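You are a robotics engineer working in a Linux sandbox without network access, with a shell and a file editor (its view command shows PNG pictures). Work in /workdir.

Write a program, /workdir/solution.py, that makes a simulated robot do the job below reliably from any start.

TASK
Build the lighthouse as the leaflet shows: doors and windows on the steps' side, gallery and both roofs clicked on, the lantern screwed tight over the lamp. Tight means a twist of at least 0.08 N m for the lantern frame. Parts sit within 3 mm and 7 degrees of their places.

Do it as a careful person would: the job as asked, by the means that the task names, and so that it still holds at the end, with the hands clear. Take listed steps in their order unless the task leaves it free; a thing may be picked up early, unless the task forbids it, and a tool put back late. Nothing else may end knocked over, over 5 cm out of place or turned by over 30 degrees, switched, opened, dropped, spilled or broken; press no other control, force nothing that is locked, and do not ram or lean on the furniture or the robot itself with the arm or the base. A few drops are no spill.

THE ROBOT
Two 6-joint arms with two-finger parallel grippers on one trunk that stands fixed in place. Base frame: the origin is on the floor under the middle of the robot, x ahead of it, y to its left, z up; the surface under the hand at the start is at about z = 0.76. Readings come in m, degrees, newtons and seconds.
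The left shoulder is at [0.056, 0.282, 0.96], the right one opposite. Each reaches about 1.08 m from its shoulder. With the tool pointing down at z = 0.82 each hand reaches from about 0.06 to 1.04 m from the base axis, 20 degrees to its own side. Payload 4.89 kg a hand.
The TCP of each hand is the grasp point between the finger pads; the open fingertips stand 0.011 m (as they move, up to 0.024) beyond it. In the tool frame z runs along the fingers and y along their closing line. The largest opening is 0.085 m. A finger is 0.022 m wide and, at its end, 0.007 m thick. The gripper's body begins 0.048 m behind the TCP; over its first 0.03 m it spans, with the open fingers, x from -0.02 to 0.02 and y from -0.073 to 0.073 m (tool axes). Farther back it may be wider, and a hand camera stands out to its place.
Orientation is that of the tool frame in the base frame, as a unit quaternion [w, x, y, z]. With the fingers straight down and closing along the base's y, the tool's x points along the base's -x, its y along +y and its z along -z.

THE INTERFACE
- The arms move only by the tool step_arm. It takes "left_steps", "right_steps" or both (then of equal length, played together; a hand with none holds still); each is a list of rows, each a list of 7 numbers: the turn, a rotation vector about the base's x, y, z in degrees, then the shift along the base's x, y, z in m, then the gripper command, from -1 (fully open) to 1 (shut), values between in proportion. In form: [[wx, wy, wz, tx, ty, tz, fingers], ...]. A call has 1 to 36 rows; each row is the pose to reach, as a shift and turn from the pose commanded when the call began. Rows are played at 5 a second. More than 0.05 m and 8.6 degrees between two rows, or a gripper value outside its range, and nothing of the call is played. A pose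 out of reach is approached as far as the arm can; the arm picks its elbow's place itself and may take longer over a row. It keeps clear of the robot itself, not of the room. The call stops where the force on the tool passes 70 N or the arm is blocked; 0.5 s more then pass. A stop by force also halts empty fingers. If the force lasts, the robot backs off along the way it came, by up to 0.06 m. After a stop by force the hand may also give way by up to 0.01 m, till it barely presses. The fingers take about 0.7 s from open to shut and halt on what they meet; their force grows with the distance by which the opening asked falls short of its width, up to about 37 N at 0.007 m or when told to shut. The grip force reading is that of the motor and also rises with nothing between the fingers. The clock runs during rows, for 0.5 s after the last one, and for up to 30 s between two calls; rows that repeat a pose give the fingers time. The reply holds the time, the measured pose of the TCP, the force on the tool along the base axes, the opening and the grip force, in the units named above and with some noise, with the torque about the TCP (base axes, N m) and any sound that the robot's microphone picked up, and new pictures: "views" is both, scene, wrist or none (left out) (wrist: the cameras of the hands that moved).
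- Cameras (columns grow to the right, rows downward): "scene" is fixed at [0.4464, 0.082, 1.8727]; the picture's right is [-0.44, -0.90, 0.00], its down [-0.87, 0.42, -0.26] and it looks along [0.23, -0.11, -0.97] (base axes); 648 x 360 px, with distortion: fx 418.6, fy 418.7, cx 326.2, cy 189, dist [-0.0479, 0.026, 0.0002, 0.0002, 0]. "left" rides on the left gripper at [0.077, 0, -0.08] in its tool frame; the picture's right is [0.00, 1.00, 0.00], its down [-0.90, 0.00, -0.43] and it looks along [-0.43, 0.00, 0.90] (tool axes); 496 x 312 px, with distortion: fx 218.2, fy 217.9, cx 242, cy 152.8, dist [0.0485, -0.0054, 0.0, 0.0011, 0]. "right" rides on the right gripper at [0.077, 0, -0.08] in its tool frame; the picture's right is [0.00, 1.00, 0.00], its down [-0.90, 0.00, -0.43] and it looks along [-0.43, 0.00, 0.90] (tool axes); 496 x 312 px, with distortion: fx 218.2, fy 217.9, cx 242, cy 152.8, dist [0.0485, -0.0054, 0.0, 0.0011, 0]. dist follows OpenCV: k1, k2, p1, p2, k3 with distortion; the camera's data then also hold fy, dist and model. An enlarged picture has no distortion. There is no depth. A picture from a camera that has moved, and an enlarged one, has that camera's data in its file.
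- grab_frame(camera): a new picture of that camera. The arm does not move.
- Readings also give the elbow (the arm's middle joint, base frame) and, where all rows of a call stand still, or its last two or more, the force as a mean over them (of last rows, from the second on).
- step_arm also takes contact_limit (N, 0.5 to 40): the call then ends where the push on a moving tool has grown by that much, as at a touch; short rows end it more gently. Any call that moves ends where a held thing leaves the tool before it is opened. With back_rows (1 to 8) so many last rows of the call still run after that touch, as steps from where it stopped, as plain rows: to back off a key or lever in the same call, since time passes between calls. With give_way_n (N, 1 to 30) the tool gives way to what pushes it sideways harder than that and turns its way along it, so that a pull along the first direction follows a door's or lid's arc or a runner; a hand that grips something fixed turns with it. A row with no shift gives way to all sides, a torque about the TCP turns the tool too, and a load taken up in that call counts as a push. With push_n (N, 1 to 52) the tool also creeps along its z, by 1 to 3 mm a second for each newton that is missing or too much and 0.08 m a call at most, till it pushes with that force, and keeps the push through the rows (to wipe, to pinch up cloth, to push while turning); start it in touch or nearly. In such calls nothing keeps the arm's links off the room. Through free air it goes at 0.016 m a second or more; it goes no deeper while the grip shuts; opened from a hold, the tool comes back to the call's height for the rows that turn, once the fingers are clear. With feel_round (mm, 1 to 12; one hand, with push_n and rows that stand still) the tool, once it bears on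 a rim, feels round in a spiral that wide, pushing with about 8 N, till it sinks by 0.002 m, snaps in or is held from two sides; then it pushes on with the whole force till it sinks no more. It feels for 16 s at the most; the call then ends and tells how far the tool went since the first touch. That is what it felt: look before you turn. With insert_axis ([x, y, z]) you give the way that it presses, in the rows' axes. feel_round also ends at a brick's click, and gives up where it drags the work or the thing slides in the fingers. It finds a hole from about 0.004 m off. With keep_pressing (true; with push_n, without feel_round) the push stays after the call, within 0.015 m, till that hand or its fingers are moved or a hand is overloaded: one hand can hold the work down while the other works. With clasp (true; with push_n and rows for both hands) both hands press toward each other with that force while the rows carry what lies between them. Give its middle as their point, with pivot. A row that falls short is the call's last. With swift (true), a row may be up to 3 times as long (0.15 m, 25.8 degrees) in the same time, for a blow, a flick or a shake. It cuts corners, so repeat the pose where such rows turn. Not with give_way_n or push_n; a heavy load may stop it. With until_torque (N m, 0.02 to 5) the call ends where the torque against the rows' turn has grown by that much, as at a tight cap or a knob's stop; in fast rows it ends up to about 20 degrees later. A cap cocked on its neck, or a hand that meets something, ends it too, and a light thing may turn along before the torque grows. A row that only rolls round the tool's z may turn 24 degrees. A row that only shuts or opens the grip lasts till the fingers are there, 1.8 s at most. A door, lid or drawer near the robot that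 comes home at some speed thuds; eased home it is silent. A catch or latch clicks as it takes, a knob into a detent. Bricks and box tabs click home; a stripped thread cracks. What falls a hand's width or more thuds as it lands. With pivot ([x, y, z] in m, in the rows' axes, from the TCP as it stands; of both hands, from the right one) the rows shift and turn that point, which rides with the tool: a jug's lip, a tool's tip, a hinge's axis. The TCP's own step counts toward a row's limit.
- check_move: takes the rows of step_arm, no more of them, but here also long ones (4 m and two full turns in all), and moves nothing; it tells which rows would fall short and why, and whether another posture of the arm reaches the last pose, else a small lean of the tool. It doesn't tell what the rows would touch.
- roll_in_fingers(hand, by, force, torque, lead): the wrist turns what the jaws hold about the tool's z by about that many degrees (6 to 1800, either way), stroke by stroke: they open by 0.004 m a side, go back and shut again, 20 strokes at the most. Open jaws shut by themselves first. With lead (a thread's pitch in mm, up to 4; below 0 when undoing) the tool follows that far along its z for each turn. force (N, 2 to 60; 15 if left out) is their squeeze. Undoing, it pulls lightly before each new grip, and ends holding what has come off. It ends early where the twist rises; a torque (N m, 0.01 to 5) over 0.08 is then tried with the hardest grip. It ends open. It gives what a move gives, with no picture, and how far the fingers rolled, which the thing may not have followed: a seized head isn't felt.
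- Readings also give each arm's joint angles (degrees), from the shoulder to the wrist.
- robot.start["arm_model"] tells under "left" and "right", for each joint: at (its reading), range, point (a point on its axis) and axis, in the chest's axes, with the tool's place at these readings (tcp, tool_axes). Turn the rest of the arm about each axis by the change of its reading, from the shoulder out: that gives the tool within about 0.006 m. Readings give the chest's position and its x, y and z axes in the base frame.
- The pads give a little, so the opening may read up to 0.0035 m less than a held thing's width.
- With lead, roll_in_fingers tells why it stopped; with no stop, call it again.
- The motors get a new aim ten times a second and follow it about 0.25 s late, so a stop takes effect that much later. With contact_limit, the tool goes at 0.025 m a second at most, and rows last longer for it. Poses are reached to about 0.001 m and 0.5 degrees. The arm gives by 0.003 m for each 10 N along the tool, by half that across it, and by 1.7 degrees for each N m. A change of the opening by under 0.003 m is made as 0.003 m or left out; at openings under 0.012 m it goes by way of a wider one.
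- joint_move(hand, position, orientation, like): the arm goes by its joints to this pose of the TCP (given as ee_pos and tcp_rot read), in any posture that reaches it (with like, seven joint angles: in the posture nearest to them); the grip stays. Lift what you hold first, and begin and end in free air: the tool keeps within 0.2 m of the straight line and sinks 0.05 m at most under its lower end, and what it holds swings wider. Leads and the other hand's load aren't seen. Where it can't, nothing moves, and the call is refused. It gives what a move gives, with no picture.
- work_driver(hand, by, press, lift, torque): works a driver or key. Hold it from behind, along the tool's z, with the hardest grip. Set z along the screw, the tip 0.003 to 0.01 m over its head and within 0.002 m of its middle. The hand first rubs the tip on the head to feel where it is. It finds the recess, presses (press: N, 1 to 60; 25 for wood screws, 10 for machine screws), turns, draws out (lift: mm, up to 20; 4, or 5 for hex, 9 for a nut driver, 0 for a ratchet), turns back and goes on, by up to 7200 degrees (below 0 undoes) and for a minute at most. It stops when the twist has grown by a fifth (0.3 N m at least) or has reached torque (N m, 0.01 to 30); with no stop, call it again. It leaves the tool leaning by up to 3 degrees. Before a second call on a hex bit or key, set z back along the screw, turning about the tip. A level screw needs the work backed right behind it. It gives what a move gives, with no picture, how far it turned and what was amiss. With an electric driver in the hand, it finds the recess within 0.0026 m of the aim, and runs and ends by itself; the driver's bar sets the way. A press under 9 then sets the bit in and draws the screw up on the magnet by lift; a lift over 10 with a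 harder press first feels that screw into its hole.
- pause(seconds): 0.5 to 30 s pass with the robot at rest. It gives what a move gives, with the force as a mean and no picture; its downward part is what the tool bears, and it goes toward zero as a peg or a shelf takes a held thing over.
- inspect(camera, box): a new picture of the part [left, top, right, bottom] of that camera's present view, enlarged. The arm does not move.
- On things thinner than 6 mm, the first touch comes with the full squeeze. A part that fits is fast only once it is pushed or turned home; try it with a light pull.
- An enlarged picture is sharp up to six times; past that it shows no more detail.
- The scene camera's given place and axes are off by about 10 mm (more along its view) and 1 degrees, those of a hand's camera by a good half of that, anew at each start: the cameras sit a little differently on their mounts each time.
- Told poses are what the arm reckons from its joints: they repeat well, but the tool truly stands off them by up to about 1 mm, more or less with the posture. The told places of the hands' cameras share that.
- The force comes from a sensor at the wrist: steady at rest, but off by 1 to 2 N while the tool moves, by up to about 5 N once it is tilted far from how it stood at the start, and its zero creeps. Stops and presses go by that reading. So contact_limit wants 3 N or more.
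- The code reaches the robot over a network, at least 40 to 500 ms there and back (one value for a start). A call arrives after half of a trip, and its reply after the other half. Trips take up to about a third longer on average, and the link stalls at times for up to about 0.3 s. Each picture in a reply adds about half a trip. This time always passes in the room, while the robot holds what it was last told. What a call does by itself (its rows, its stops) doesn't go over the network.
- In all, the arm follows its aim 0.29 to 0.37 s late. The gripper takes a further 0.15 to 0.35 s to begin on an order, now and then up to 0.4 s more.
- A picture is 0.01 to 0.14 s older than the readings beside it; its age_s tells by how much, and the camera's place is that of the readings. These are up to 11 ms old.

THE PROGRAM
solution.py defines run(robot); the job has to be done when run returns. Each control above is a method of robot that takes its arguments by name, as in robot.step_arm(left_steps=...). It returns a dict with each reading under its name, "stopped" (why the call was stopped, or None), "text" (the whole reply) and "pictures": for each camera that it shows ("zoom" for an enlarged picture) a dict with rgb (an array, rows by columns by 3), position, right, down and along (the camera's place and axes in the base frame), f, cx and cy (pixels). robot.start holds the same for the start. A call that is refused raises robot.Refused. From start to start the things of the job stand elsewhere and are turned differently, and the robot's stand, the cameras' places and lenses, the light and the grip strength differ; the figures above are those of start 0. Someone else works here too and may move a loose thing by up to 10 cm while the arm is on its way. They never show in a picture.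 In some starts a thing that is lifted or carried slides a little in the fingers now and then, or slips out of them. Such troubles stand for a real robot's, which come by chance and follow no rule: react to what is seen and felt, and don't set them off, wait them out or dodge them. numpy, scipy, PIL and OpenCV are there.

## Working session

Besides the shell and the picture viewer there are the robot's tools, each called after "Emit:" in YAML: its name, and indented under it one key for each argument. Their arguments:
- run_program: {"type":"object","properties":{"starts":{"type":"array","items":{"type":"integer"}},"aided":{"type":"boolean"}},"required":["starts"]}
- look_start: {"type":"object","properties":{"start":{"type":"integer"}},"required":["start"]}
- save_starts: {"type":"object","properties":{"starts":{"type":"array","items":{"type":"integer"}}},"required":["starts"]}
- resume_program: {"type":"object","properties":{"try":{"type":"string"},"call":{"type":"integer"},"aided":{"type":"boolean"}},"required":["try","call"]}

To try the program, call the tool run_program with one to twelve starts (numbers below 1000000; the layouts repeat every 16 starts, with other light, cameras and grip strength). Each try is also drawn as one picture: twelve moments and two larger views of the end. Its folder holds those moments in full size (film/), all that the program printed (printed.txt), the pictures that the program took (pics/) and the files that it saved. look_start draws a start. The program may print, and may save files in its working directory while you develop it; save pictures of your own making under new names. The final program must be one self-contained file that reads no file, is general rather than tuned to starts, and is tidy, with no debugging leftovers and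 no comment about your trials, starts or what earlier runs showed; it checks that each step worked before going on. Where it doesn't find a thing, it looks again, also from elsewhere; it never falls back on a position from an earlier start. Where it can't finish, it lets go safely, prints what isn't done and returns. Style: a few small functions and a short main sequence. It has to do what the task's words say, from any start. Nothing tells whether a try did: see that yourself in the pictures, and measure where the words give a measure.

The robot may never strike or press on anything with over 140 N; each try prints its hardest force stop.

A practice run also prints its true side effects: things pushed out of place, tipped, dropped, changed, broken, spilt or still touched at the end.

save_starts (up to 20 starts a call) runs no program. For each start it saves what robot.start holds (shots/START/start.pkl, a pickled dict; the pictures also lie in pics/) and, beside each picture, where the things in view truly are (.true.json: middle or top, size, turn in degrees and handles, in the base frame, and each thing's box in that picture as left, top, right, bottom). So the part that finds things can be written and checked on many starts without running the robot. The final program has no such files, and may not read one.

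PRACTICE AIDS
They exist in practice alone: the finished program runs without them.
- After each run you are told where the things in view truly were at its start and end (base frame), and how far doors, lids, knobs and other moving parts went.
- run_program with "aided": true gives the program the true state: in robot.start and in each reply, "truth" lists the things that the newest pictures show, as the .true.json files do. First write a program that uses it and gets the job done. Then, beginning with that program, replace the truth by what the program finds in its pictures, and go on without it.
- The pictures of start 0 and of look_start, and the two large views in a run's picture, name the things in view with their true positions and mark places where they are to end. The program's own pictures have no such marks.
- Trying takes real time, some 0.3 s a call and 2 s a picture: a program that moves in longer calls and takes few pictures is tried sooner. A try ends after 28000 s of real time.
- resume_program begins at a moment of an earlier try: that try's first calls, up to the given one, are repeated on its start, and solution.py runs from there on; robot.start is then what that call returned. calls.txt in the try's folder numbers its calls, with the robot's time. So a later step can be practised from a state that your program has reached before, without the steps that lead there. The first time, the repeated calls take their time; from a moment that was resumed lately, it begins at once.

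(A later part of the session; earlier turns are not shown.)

View /workdir/v/leaf.png

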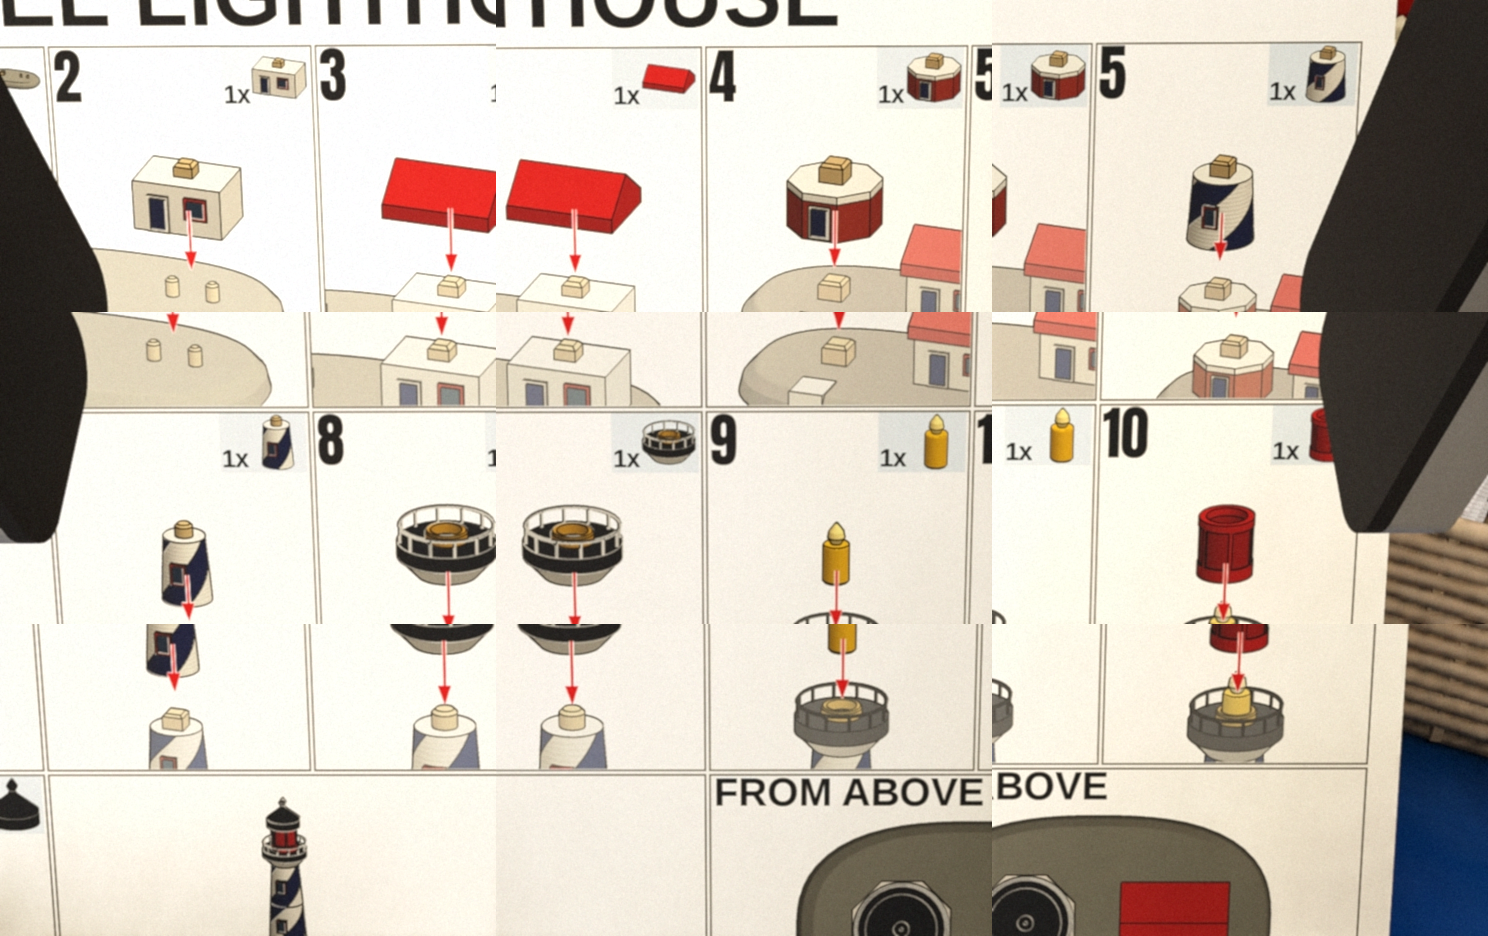

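View /workdir/runs/002_start0/film.png

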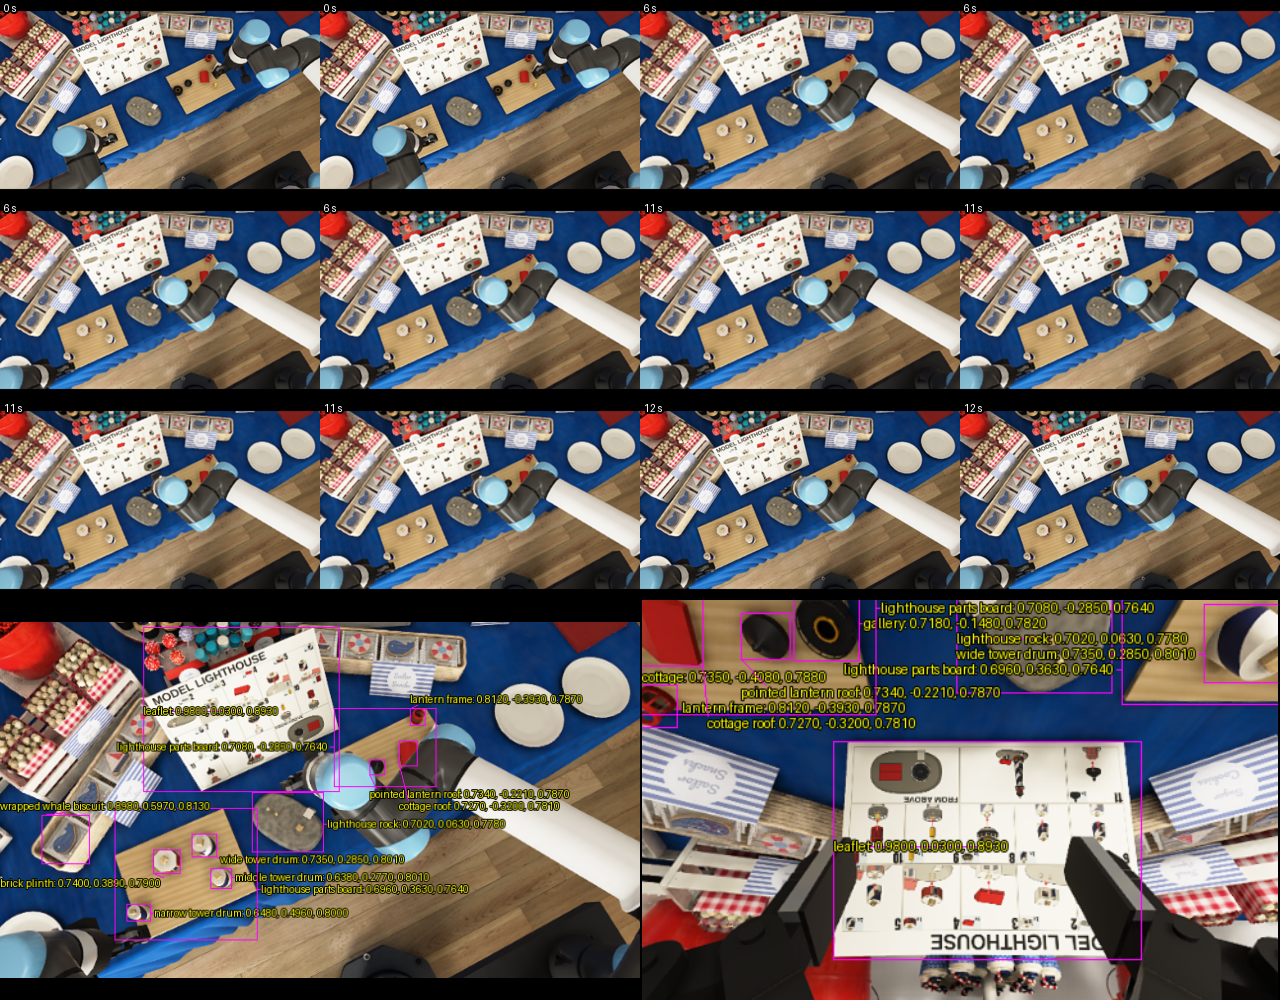

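```bash
cd /workdir; cat > lib0.py <<'EOF'
import numpy as np, pickle
from scipy.spatial.transform import Rotation as Rot
from PIL import Image

def mat(q): return Rot.from_quat([q[1],q[2],q[3],q[0]]).as_matrix()
DOWN=np.diag([-1.,1,-1])
def Rz(a): return Rot.from_euler('z',a,degrees=True).as_matrix()
def Ry(a): return Rot.from_euler('y',a,degrees=True).as_matrix()
def Rx(a): return Rot.from_euler('x',a,degrees=True).as_matrix()
CAMP=np.array([0.077,0,-0.08]); CAMA=np.array([-0.43,0,0.903])
class B:
    def __init__(s,robot): s.robot=robot; s.r=robot.start; s.log=[]
    def move(s,h,p,R,g=-1,**kw):
        r=s.r; p0=np.array(r[h+'_ee_pos']); R0=mat(r[h+'_tcp_rot'])
        w=Rot.from_matrix(R@R0.T).as_rotvec(degrees=True); d=np.array(p)-p0
        n=int(max(np.linalg.norm(w)/8,np.linalg.norm(d)/0.045))+1
        rows=[list(w*(i+1)/n)+list(d*(i+1)/n)+[g] for i in range(n)]
        rows+= [rows[-1]]*2
        s.r=s.robot.step_arm(**{h+'_steps':rows},**kw)
        print(h,np.round(p,4),s.r[h+'_ee_pos'],s.r[h+'_joint angles'],s.r['stopped'],s.r[h+'_force'],s.r[h+'_gripper_width'])
    def cam(s,h):
        p=np.array(s.r[h+'_ee_pos']); R=mat(s.r[h+'_tcp_rot'])
        return dict(position=p+R@CAMP,right=R[:,1],down=R@[-0.903,0,-0.43],along=R@CAMA,f=218.2,cx=242,cy=152.8)
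    def zoom(s,h,X,size,name,p=None):
        p=p or s.cam(h)
        d=np.array(X)-p['position']; z=d@p['along']
        u,v=p['cx']+p['f']*(d@p['right'])/z, p['cy']+p['f']*(d@p['down'])/z
        w=p['f']*size/z
        r=s.robot.inspect(camera=h,box=[int(u-w*1.59),int(v-w),int(u+w*1.59),int(v+w)])
        q=r['pictures']['zoom']; s.keep(h,q,name,r)
    def keep(s,h,q,name,r):
        Image.fromarray(q['rgb']).save(name+'.png')
        s.log.append(dict(name=name,hand=h,pic=q,p=s.r[h+'_ee_pos'],q=s.r[h+'_tcp_rot'],truth=r.get('truth')))
        pickle.dump(s.log,open('log.pkl','wb'))
    def look(s,h,X,R,dist,size,name,off=-15):
        a=R@Ry(off)@CAMA
        s.move(h,np.array(X)-a*dist-R@CAMP,R)
        s.zoom(h,X,size,name)
EOF
cat lib0.py > solution.py; cat >> solution.py <<'EOF'
def run(robot):
    b=B(robot)
    T={t['name']:t for t in robot.start['truth']}
    print(T.keys())
    b.move('left',[0.5,0.5,1.05],DOWN)
    b.move('right',[0.70,0.03,1.06],Ry(-25)@DOWN)
    b.zoom('right',[0.93,0.03,0.805],0.06,'leafA')
    b.zoom('right',[0.93,-0.11,0.805],0.06,'leafB')
    b.zoom('right',[0.93,0.15,0.82],0.06,'leafC')
    X=np.array(T['lighthouse rock']['centre'])
    b.look('right',X,DOWN,0.26,0.08,'rock0')
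    b.look('right',X,Ry(-35)@DOWN,0.24,0.07,'rock1')
    b.look('right',X,Rz(90)@Ry(-35)@DOWN,0.24,0.07,'rock2')
    b.move('right',[0.6,-0.1,1.0],DOWN)
    for n in ['gallery','pointed lantern roof','cottage roof','little lamp','cottage','lantern frame']:
        X=np.array(T[n]['centre']); k=n.replace(' ','_')
        b.look('right',X,DOWN,0.22,0.035,k+'0')
        b.look('right',X,Ry(-45)@DOWN,0.24,0.03,k+'1',off=-3)
        b.move('right',[0.6,X[1],1.0],DOWN)
    b.move('right',[0.5,-0.4,1.05],DOWN)
    for n in ['brick plinth','wide tower drum','middle tower drum','narrow tower drum']:
        X=np.array(T[n]['centre']); k=n.replace(' ','_')
        b.look('left',X,DOWN,0.24,0.04,k+'0')
        b.look('left',X,Ry(-40)@DOWN,0.3,0.04,k+'1',off=-3)
        b.move('left',[0.55,X[1],1.0],DOWN)
EOF
```

```text
(no output)
```

Emit:
run_program:
  starts: [0]
  aided: true

```text
start 0: the program ran to its end; ended at 117 s after 63 calls; force stops 0; side effects: none; picture: runs/003_start0/film.png
truly, at the start (base frame, m): lighthouse rock middle [0.702, 0.063, 0.778], turned 33.0 degrees; brick plinth middle [0.74, 0.389, 0.79], turned -65.0 degrees; wide tower drum middle [0.735, 0.285, 0.801], turned -121.0 degrees; middle tower drum middle [0.638, 0.277, 0.801], turned -159.0 degrees; narrow tower drum middle [0.648, 0.496, 0.8], turned -102.0 degrees; little lamp middle [0.657, -0.347, 0.787], turned 44.0 degrees; cottage middle [0.735, -0.408, 0.788], turned 125.0 degrees; gallery middle [0.718, -0.148, 0.782], turned 119.0 degrees; lantern frame middle [0.812, -0.393, 0.787], turned -173.0 degrees; pointed lantern roof middle [0.734, -0.221, 0.787], turned 16.0 degrees; cottage roof middle [0.727, -0.32, 0.781], turned 157.0 degrees; lighthouse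 parts board middle [0.708, -0.285, 0.764], turned -88.0 degrees; lighthouse parts board middle [0.696, 0.363, 0.764], turned -91.0 degrees; striped menu card middle [0.927, -0.404, 0.799], turned -121.0 degrees; wrapped lifebuoy biscuit middle [0.944, -0.537, 0.831], turned -119.0 degrees
truly, at the end (base frame, m): lighthouse rock middle [0.702, 0.063, 0.778], turned 33.0 degrees; brick plinth middle [0.74, 0.389, 0.79], turned -65.0 degrees; wide tower drum middle [0.735, 0.285, 0.801], turned -121.0 degrees; middle tower drum middle [0.638, 0.277, 0.801], turned -159.0 degrees; narrow tower drum middle [0.648, 0.496, 0.8], turned -102.0 degrees; little lamp middle [0.657, -0.347, 0.787], turned 44.0 degrees; cottage middle [0.735, -0.408, 0.788], turned 125.0 degrees; gallery middle [0.718, -0.148, 0.782], turned 119.0 degrees; lantern frame middle [0.812, -0.393, 0.787], turned -173.0 degrees; pointed lantern roof middle [0.734, -0.221, 0.787], turned 16.0 degrees; cottage roof middle [0.727, -0.32, 0.781], turned 157.0 degrees; lighthouse parts board middle [0.696, 0.363, 0.764], turned -91.0 degrees; lighthouse parts board middle [0.708, -0.285, 0.764], turned -88.0 degrees; side plate middle [0.68, 0.79, 0.77], turned -90.0 degrees; wrapped whale biscuit middle [0.898, 0.597, 0.813], turned -54.0 degrees; wrapped whale biscuit middle [0.9, 0.597, 0.795], turned -56.0 degrees
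0.6   -0.347  1.   ] [0.5996, -0.3471, 1.0002] [-6.5, 8.3, 0.0, 102.2, 110.4, 90.1, -6.4] None [0.0, 0.0, 0.2] 0.085
right [ 0.6692 -0.408   0.8754] [0.6697, -0.4087, 0.8755] [-11.7, 24.5, 0.0, 101.2, 125.7, 89.7, -11.7] None [-0.4, 0.1, 0.2] 0.085
right [ 0.6159 -0.408   0.8542] [0.6156, -0.4077, 0.854] [-18.4, 27.4, 0.0, 139.0, 210.0, 77.4, -13.2] None [0.2, -1.3, -0.2] 0.085
right [ 0.6   -0.408  1.   ] [0.6, -0.4083, 1.0007] [-13.2, 7.6, 0.0, 103.1, 110.7, 89.9, -13.4] None [0.2, 0.0, 0.0] 0.085
right [ 0.7462 -0.393   0.8744] [0.7461, -0.3926, 0.8737] [-9.0, 33.6, 0.0, 86.8, 120.4, 89.9, -9.3] None [0.2, 0.0, 0.6] 0.085
right [ 0.6929 -0.393   0.8532] [0.6931, -0.3931, 0.8538] [-13.5, 32.3, 0.0, 126.2, 202.8, 80.5, -9.4] None [0.1, -1.1, 0.0] 0.085
right [ 0.6   -0.393  1.   ] [0.5996, -0.3931, 0.9994] [-11.4, 7.7, 0.0, 103.2, 111.1, 90.3, -11.4] None [0.5, 0.1, 0.1] 0.085
right [ 0.5  -0.4   1.05] [0.5002, -0.3995, 1.0501] [-15.2, -8.4, 0.0, 111.5, 103.0, 89.7, -15.2] None [0.5, 0.3, 0.2] 0.085
left [0.6612 0.389  0.8926] [0.661, 0.3889, 0.8925] [-9.9, 22.3, 0.0, 101.6, 123.9, 90.0, -9.9] None [0.7, 0.1, -0.2] 0.085
left [0.5713 0.389  0.8884] [0.5716, 0.3895, 0.8888] [-17.2, 13.7, 0.0, 143.4, 195.9, 79.0, -13.2] None [-1.1, 0.4, -0.9] 0.085
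left [0.55  0.389 1.   ] [0.5501, 0.3888, 0.9997] [-12.2, 1.1, 0.0, 110.3, 111.3, 90.0, -12.2] None [0.4, 0.3, -0.9] 0.085
left [0.6562 0.285  0.9036] [0.6565, 0.2851, 0.9039] [0.1, 22.7, 0.0, 99.1, 121.6, 90.0, 0.1] None [-0.6, 0.1, -0.5] 0.085
left [0.5663 0.285  0.8994] [0.5658, 0.2851, 0.899] [0.3, 14.0, 0.0, 140.1, 194.2, 90.4, 0.1] None [-1.1, -0.3, -1.1] 0.085
left [0.55  0.285 1.   ] [0.5503, 0.2851, 1.0003] [0.1, 3.4, 0.0, 107.8, 111.2, 89.9, 0.1] None [-0.4, 0.2, -0.2] 0.085
left [0.5592 0.277  0.9036] [0.5591, 0.2766, 0.9034] [1.1, 11.5, 0.0, 114.7, 126.4, 90.1, 1.2] None [0.2, 0.5, -0.2] 0.085
left [0.4693 0.277  0.8994] [0.4695, 0.2776, 0.8999] [1.7, 4.4, 0.0, 153.2, 197.6, 90.8, 1.5] None [-0.7, 0.2, -1.3] 0.085
left [0.55  0.277 1.   ] [0.5496, 0.2766, 0.9995] [1.3, 3.7, 0.0, 107.7, 111.4, 90.4, 1.2] None [0.0, -0.2, -0.8] 0.085
left [0.5692 0.496  0.9026] [0.57, 0.4961, 0.9026] [-23.6, 11.2, 0.0, 115.1, 126.1, 89.8, -23.7] None [0.2, 0.3, 0.5] 0.085
left [0.4793 0.496  0.8984] [0.4788, 0.4962, 0.8984] [-45.5, -2.7, 0.0, 156.6, 184.5, 62.6, -37.6] None [-0.5, -0.7, -1.0] 0.085
left [0.55  0.496 1.   ] [0.5502, 0.4953, 0.9999] [-24.5, 1.6, 0.0, 109.8, 111.4, 89.9, -24.5] None [-0.3, 0.1, 0.0] 0.085
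```

```bash
cd /workdir; cat > tile.py <<'EOF'
import sys
from PIL import Image, ImageDraw
def tile(out,files,cols=3,rot=0,scale=1,label=True):
    ims=[Image.open(f).convert('RGB') for f in files]
    if rot: ims=[i.rotate(rot,expand=True) for i in ims]
    if scale!=1: ims=[i.resize((int(i.width*scale),int(i.height*scale)),Image.LANCZOS) for i in ims]
    w=max(i.width for i in ims);h=max(i.height for i in ims)
    W=Image.new('RGB',(w*cols,h*((len(ims)+cols-1)//cols)))
    for k,i in enumerate(ims):
        if label: ImageDraw.Draw(i).text((2,2),files[k].split('/')[-1],fill=(255,0,255))
        W.paste(i,((k%cols)*w,(k//cols)*h))
    W.save(out)
if __name__=='__main__':
    tile(sys.argv[1],sys.argv[5:],int(sys.argv[2]),int(sys.argv[3]),float(sys.argv[4]))
EOF
R=runs/003_start0; python3 tile.py v/a.png 3 180 1 $R/leaf[ABC].png $R/rock?.png $R/gallery?.png $R/pointed*0.png; python3 tile.py v/b.png 3 180 1 $R/pointed*1.png $R/cottage_roof?.png $R/little*.png $R/cottage?.png $R/lantern*.png; python3 tile.py v/c.png 3 180 1 $R/brick*.png $R/*drum?.png
```

```text
(no output)
```

View /workdir/v/a.png

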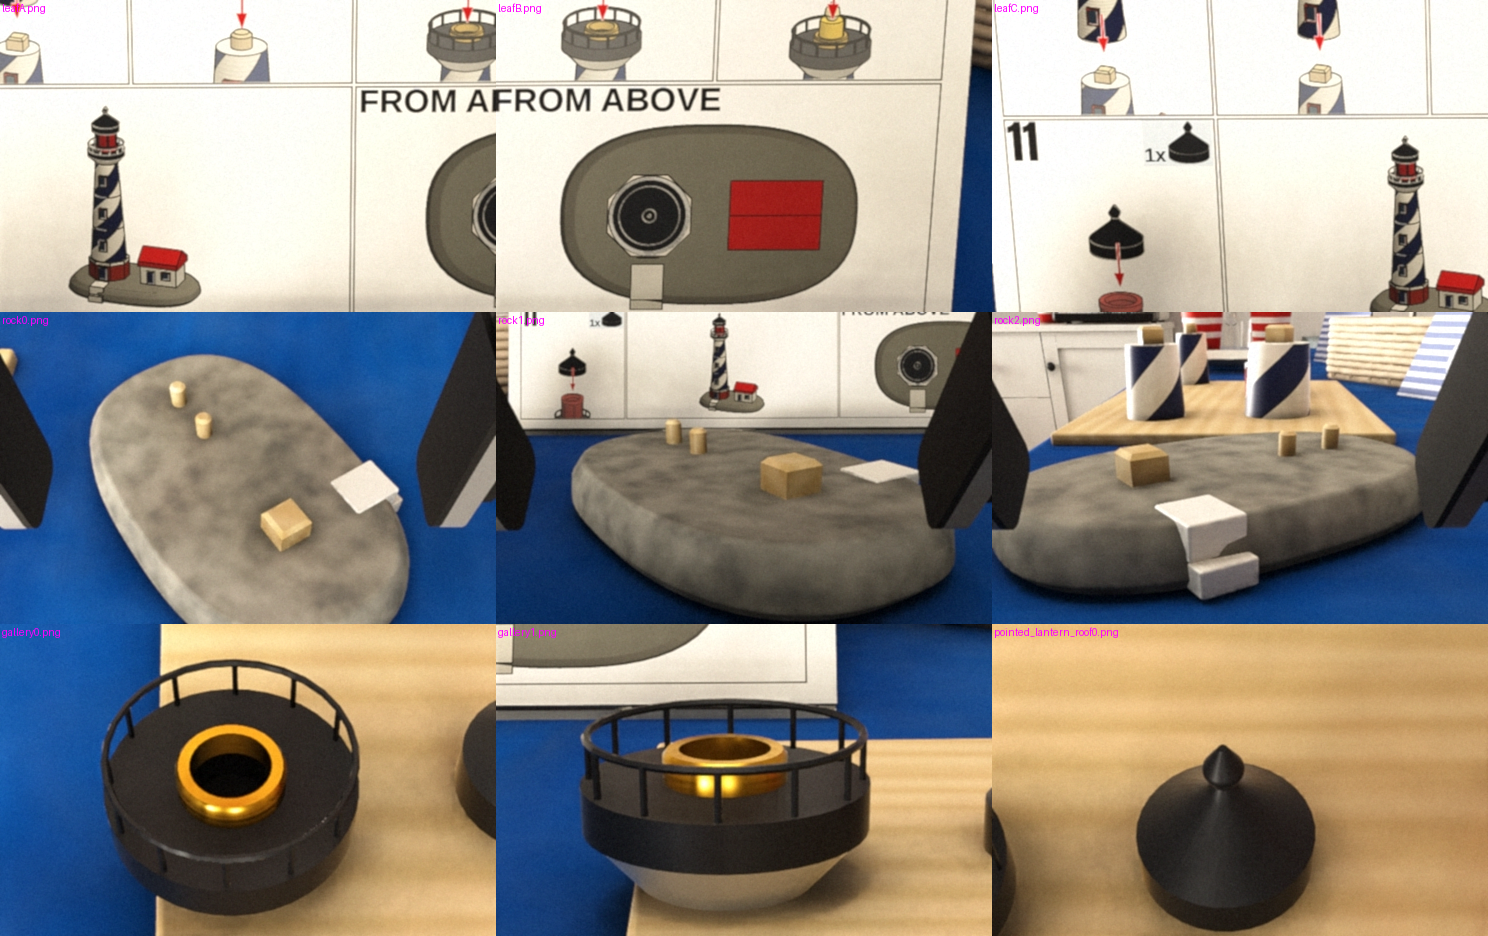

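View /workdir/v/b.png

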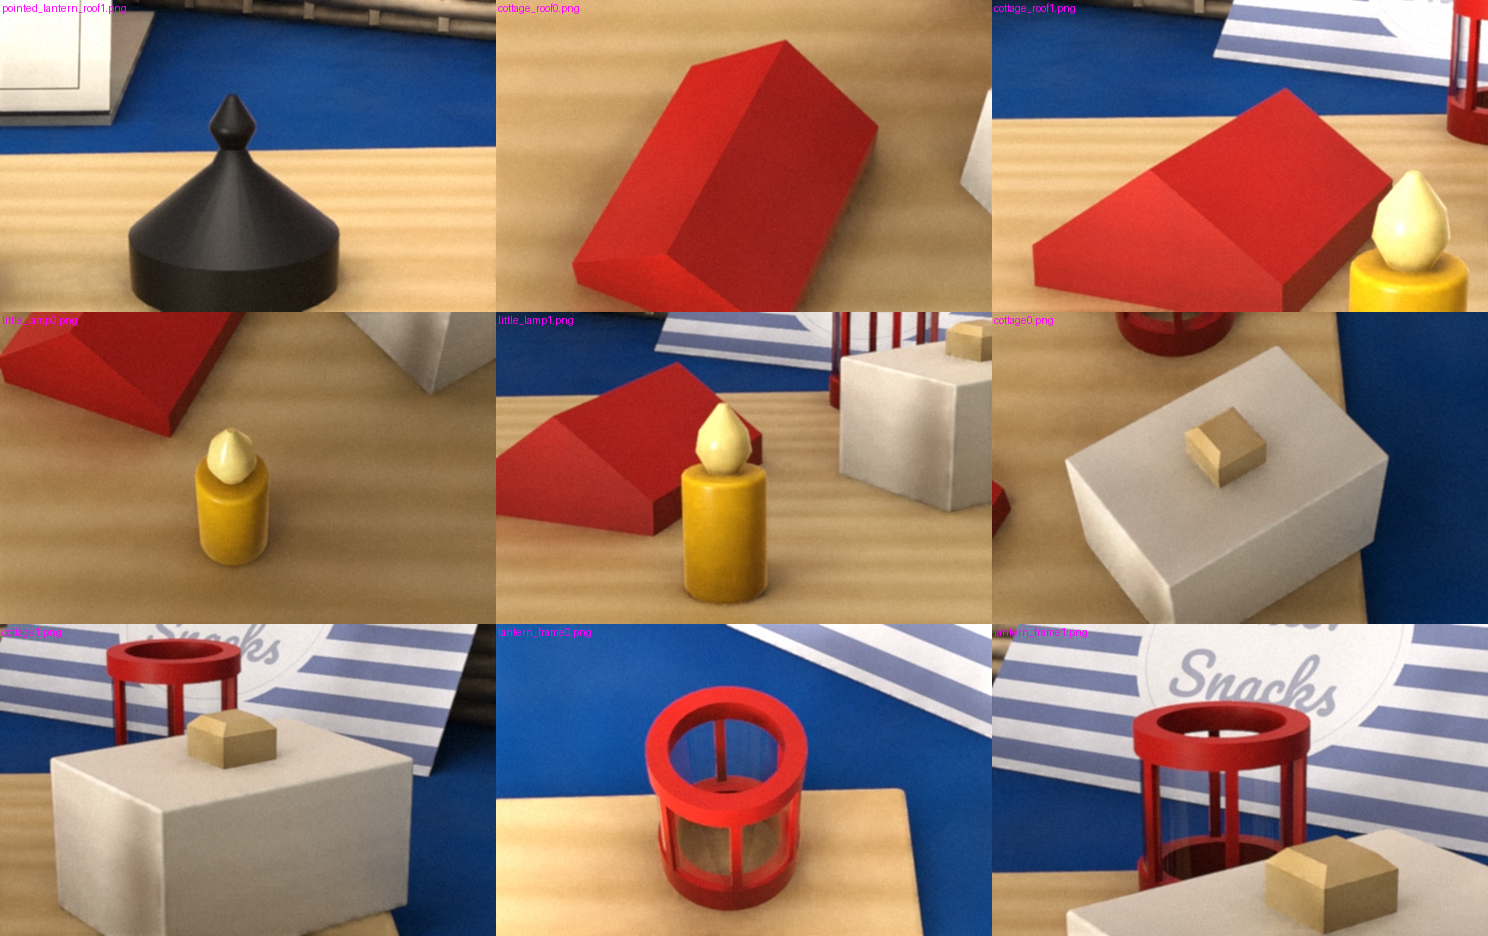

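View /workdir/v/c.png

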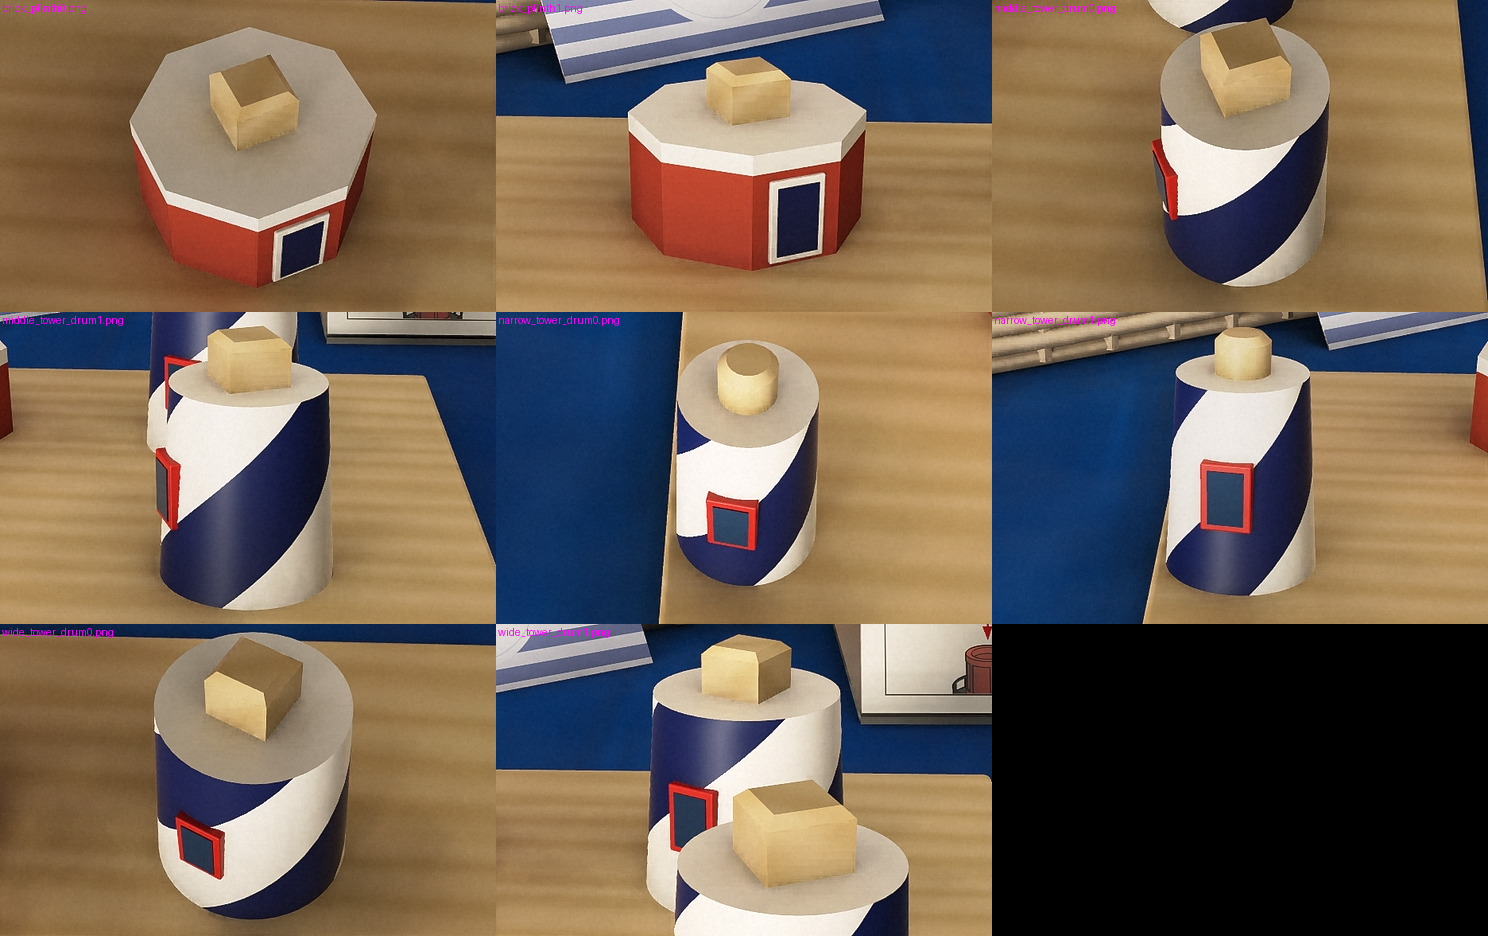

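```bash
cd /workdir; python3 - <<'EOF'
from tile import tile
tile('v/a.png',[f'shots/{i}/pics/000_right.png' for i in range(16)],4,180,0.75)
tile('v/b.png',[f'shots/{i}/pics/000_left.png' for i in range(16)],4,180,0.75)
EOF
ls -la --time-style=full-iso runs/003_start0 | head -8;  ls -la --time-style=full-iso solution.py; head -12 runs/003_start0/printed.txt
```

```text
total 19056
drwxr-xr-x 4 agent agent     4096 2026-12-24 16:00:18.105257785 +0000 .
drwxr-xr-x 4 agent agent     4096 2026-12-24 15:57:11.913266147 +0000 ..
-rw-r--r-- 1 agent agent   197160 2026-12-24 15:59:13.749260675 +0000 brick_plinth0.png
-rw-r--r-- 1 agent agent   204446 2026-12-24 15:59:19.981260395 +0000 brick_plinth1.png
-rw-r--r-- 1 agent agent     1167 1970-01-01 00:00:00.000000000 +0000 calls.txt
-rw-r--r-- 1 agent agent   199983 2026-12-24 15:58:42.541262077 +0000 cottage0.png
-rw-r--r-- 1 agent agent   206600 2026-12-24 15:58:48.637261803 +0000 cottage1.png
-rw-r--r-- 1 agent agent 3225 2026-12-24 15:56:17.197268604 +0000 solution.py
dict_keys(['lighthouse rock', 'brick plinth', 'wide tower drum', 'middle tower drum', 'narrow tower drum', 'little lamp', 'cottage', 'gallery', 'lantern frame', 'pointed lantern roof', 'cottage roof', 'lighthouse parts board', 'striped menu card', 'wrapped lifebuoy biscuit'])
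left [0.5  0.5  1.05] [0.4996, 0.5001, 1.0501] [-27.8, -7.5, 0.0, 110.7, 103.2, 90.0, -27.8] None [0.0, 0.2, -0.6] 0.085
right [0.7  0.03 1.06] [0.7001, 0.0304, 1.0601] [28.9, 30.1, 0.0, 72.5, 124.8, 101.7, 26.6] None [0.1, -0.9, -0.4] 0.085
right [0.6102 0.063  0.8958] [0.6099, 0.0624, 0.8952] [30.8, 37.9, 0.0, 75.9, 113.7, 90.3, 30.9] None [0.4, -0.1, 0.3] 0.085
right [0.5786 0.063  0.8169] [0.5791, 0.0636, 0.8173] [39.2, 40.7, 0.0, 102.4, 171.4, 111.0, 33.6] None [0.4, -0.8, 0.2] 0.085
right [ 0.702  -0.0604  0.8169] [0.702, -0.0611, 0.817] [7.5, 41.7, 0.0, 92.0, 138.8, 55.2, -81.1] None [-1.4, 2.0, -0.9] 0.085
right [ 0.6 -0.1  1. ] [0.5999, -0.0993, 1.0004] [18.4, 19.3, 0.0, 88.3, 107.5, 90.0, 18.4] None [-0.1, -0.3, 0.1] 0.085
right [ 0.6522 -0.148   0.8694] [0.6523, -0.1487, 0.8687] [12.7, 29.9, 0.0, 93.8, 123.6, 90.0, 12.7] None [-0.1, 0.1, 0.5] 0.085
right [ 0.5989 -0.148   0.8482] [0.5985, -0.1477, 0.8483] [19.4, 32.6, 0.0, 127.3, 203.4, 103.4, 13.9] None [0.7, -0.9, -0.5] 0.085
right [ 0.6   -0.148  1.   ] [0.6004, -0.148, 1.0004] [14.1, 16.3, 0.0, 92.4, 108.6, 90.5, 14.0] None [-0.4, 0.0, -0.1] 0.085
right [ 0.6682 -0.221   0.8744] [0.6682, -0.2212, 0.874] [5.9, 28.2, 0.0, 95.7, 123.7, 89.8, 5.8] None [-0.2, -0.1, 0.0] 0.085
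right [ 0.6149 -0.221   0.8532] [0.6146, -0.2203, 0.8534] [9.4, 30.6, 0.0, 131.1, 206.6, 96.4, 6.8] None [0.5, -0.8, -0.7] 0.085
```

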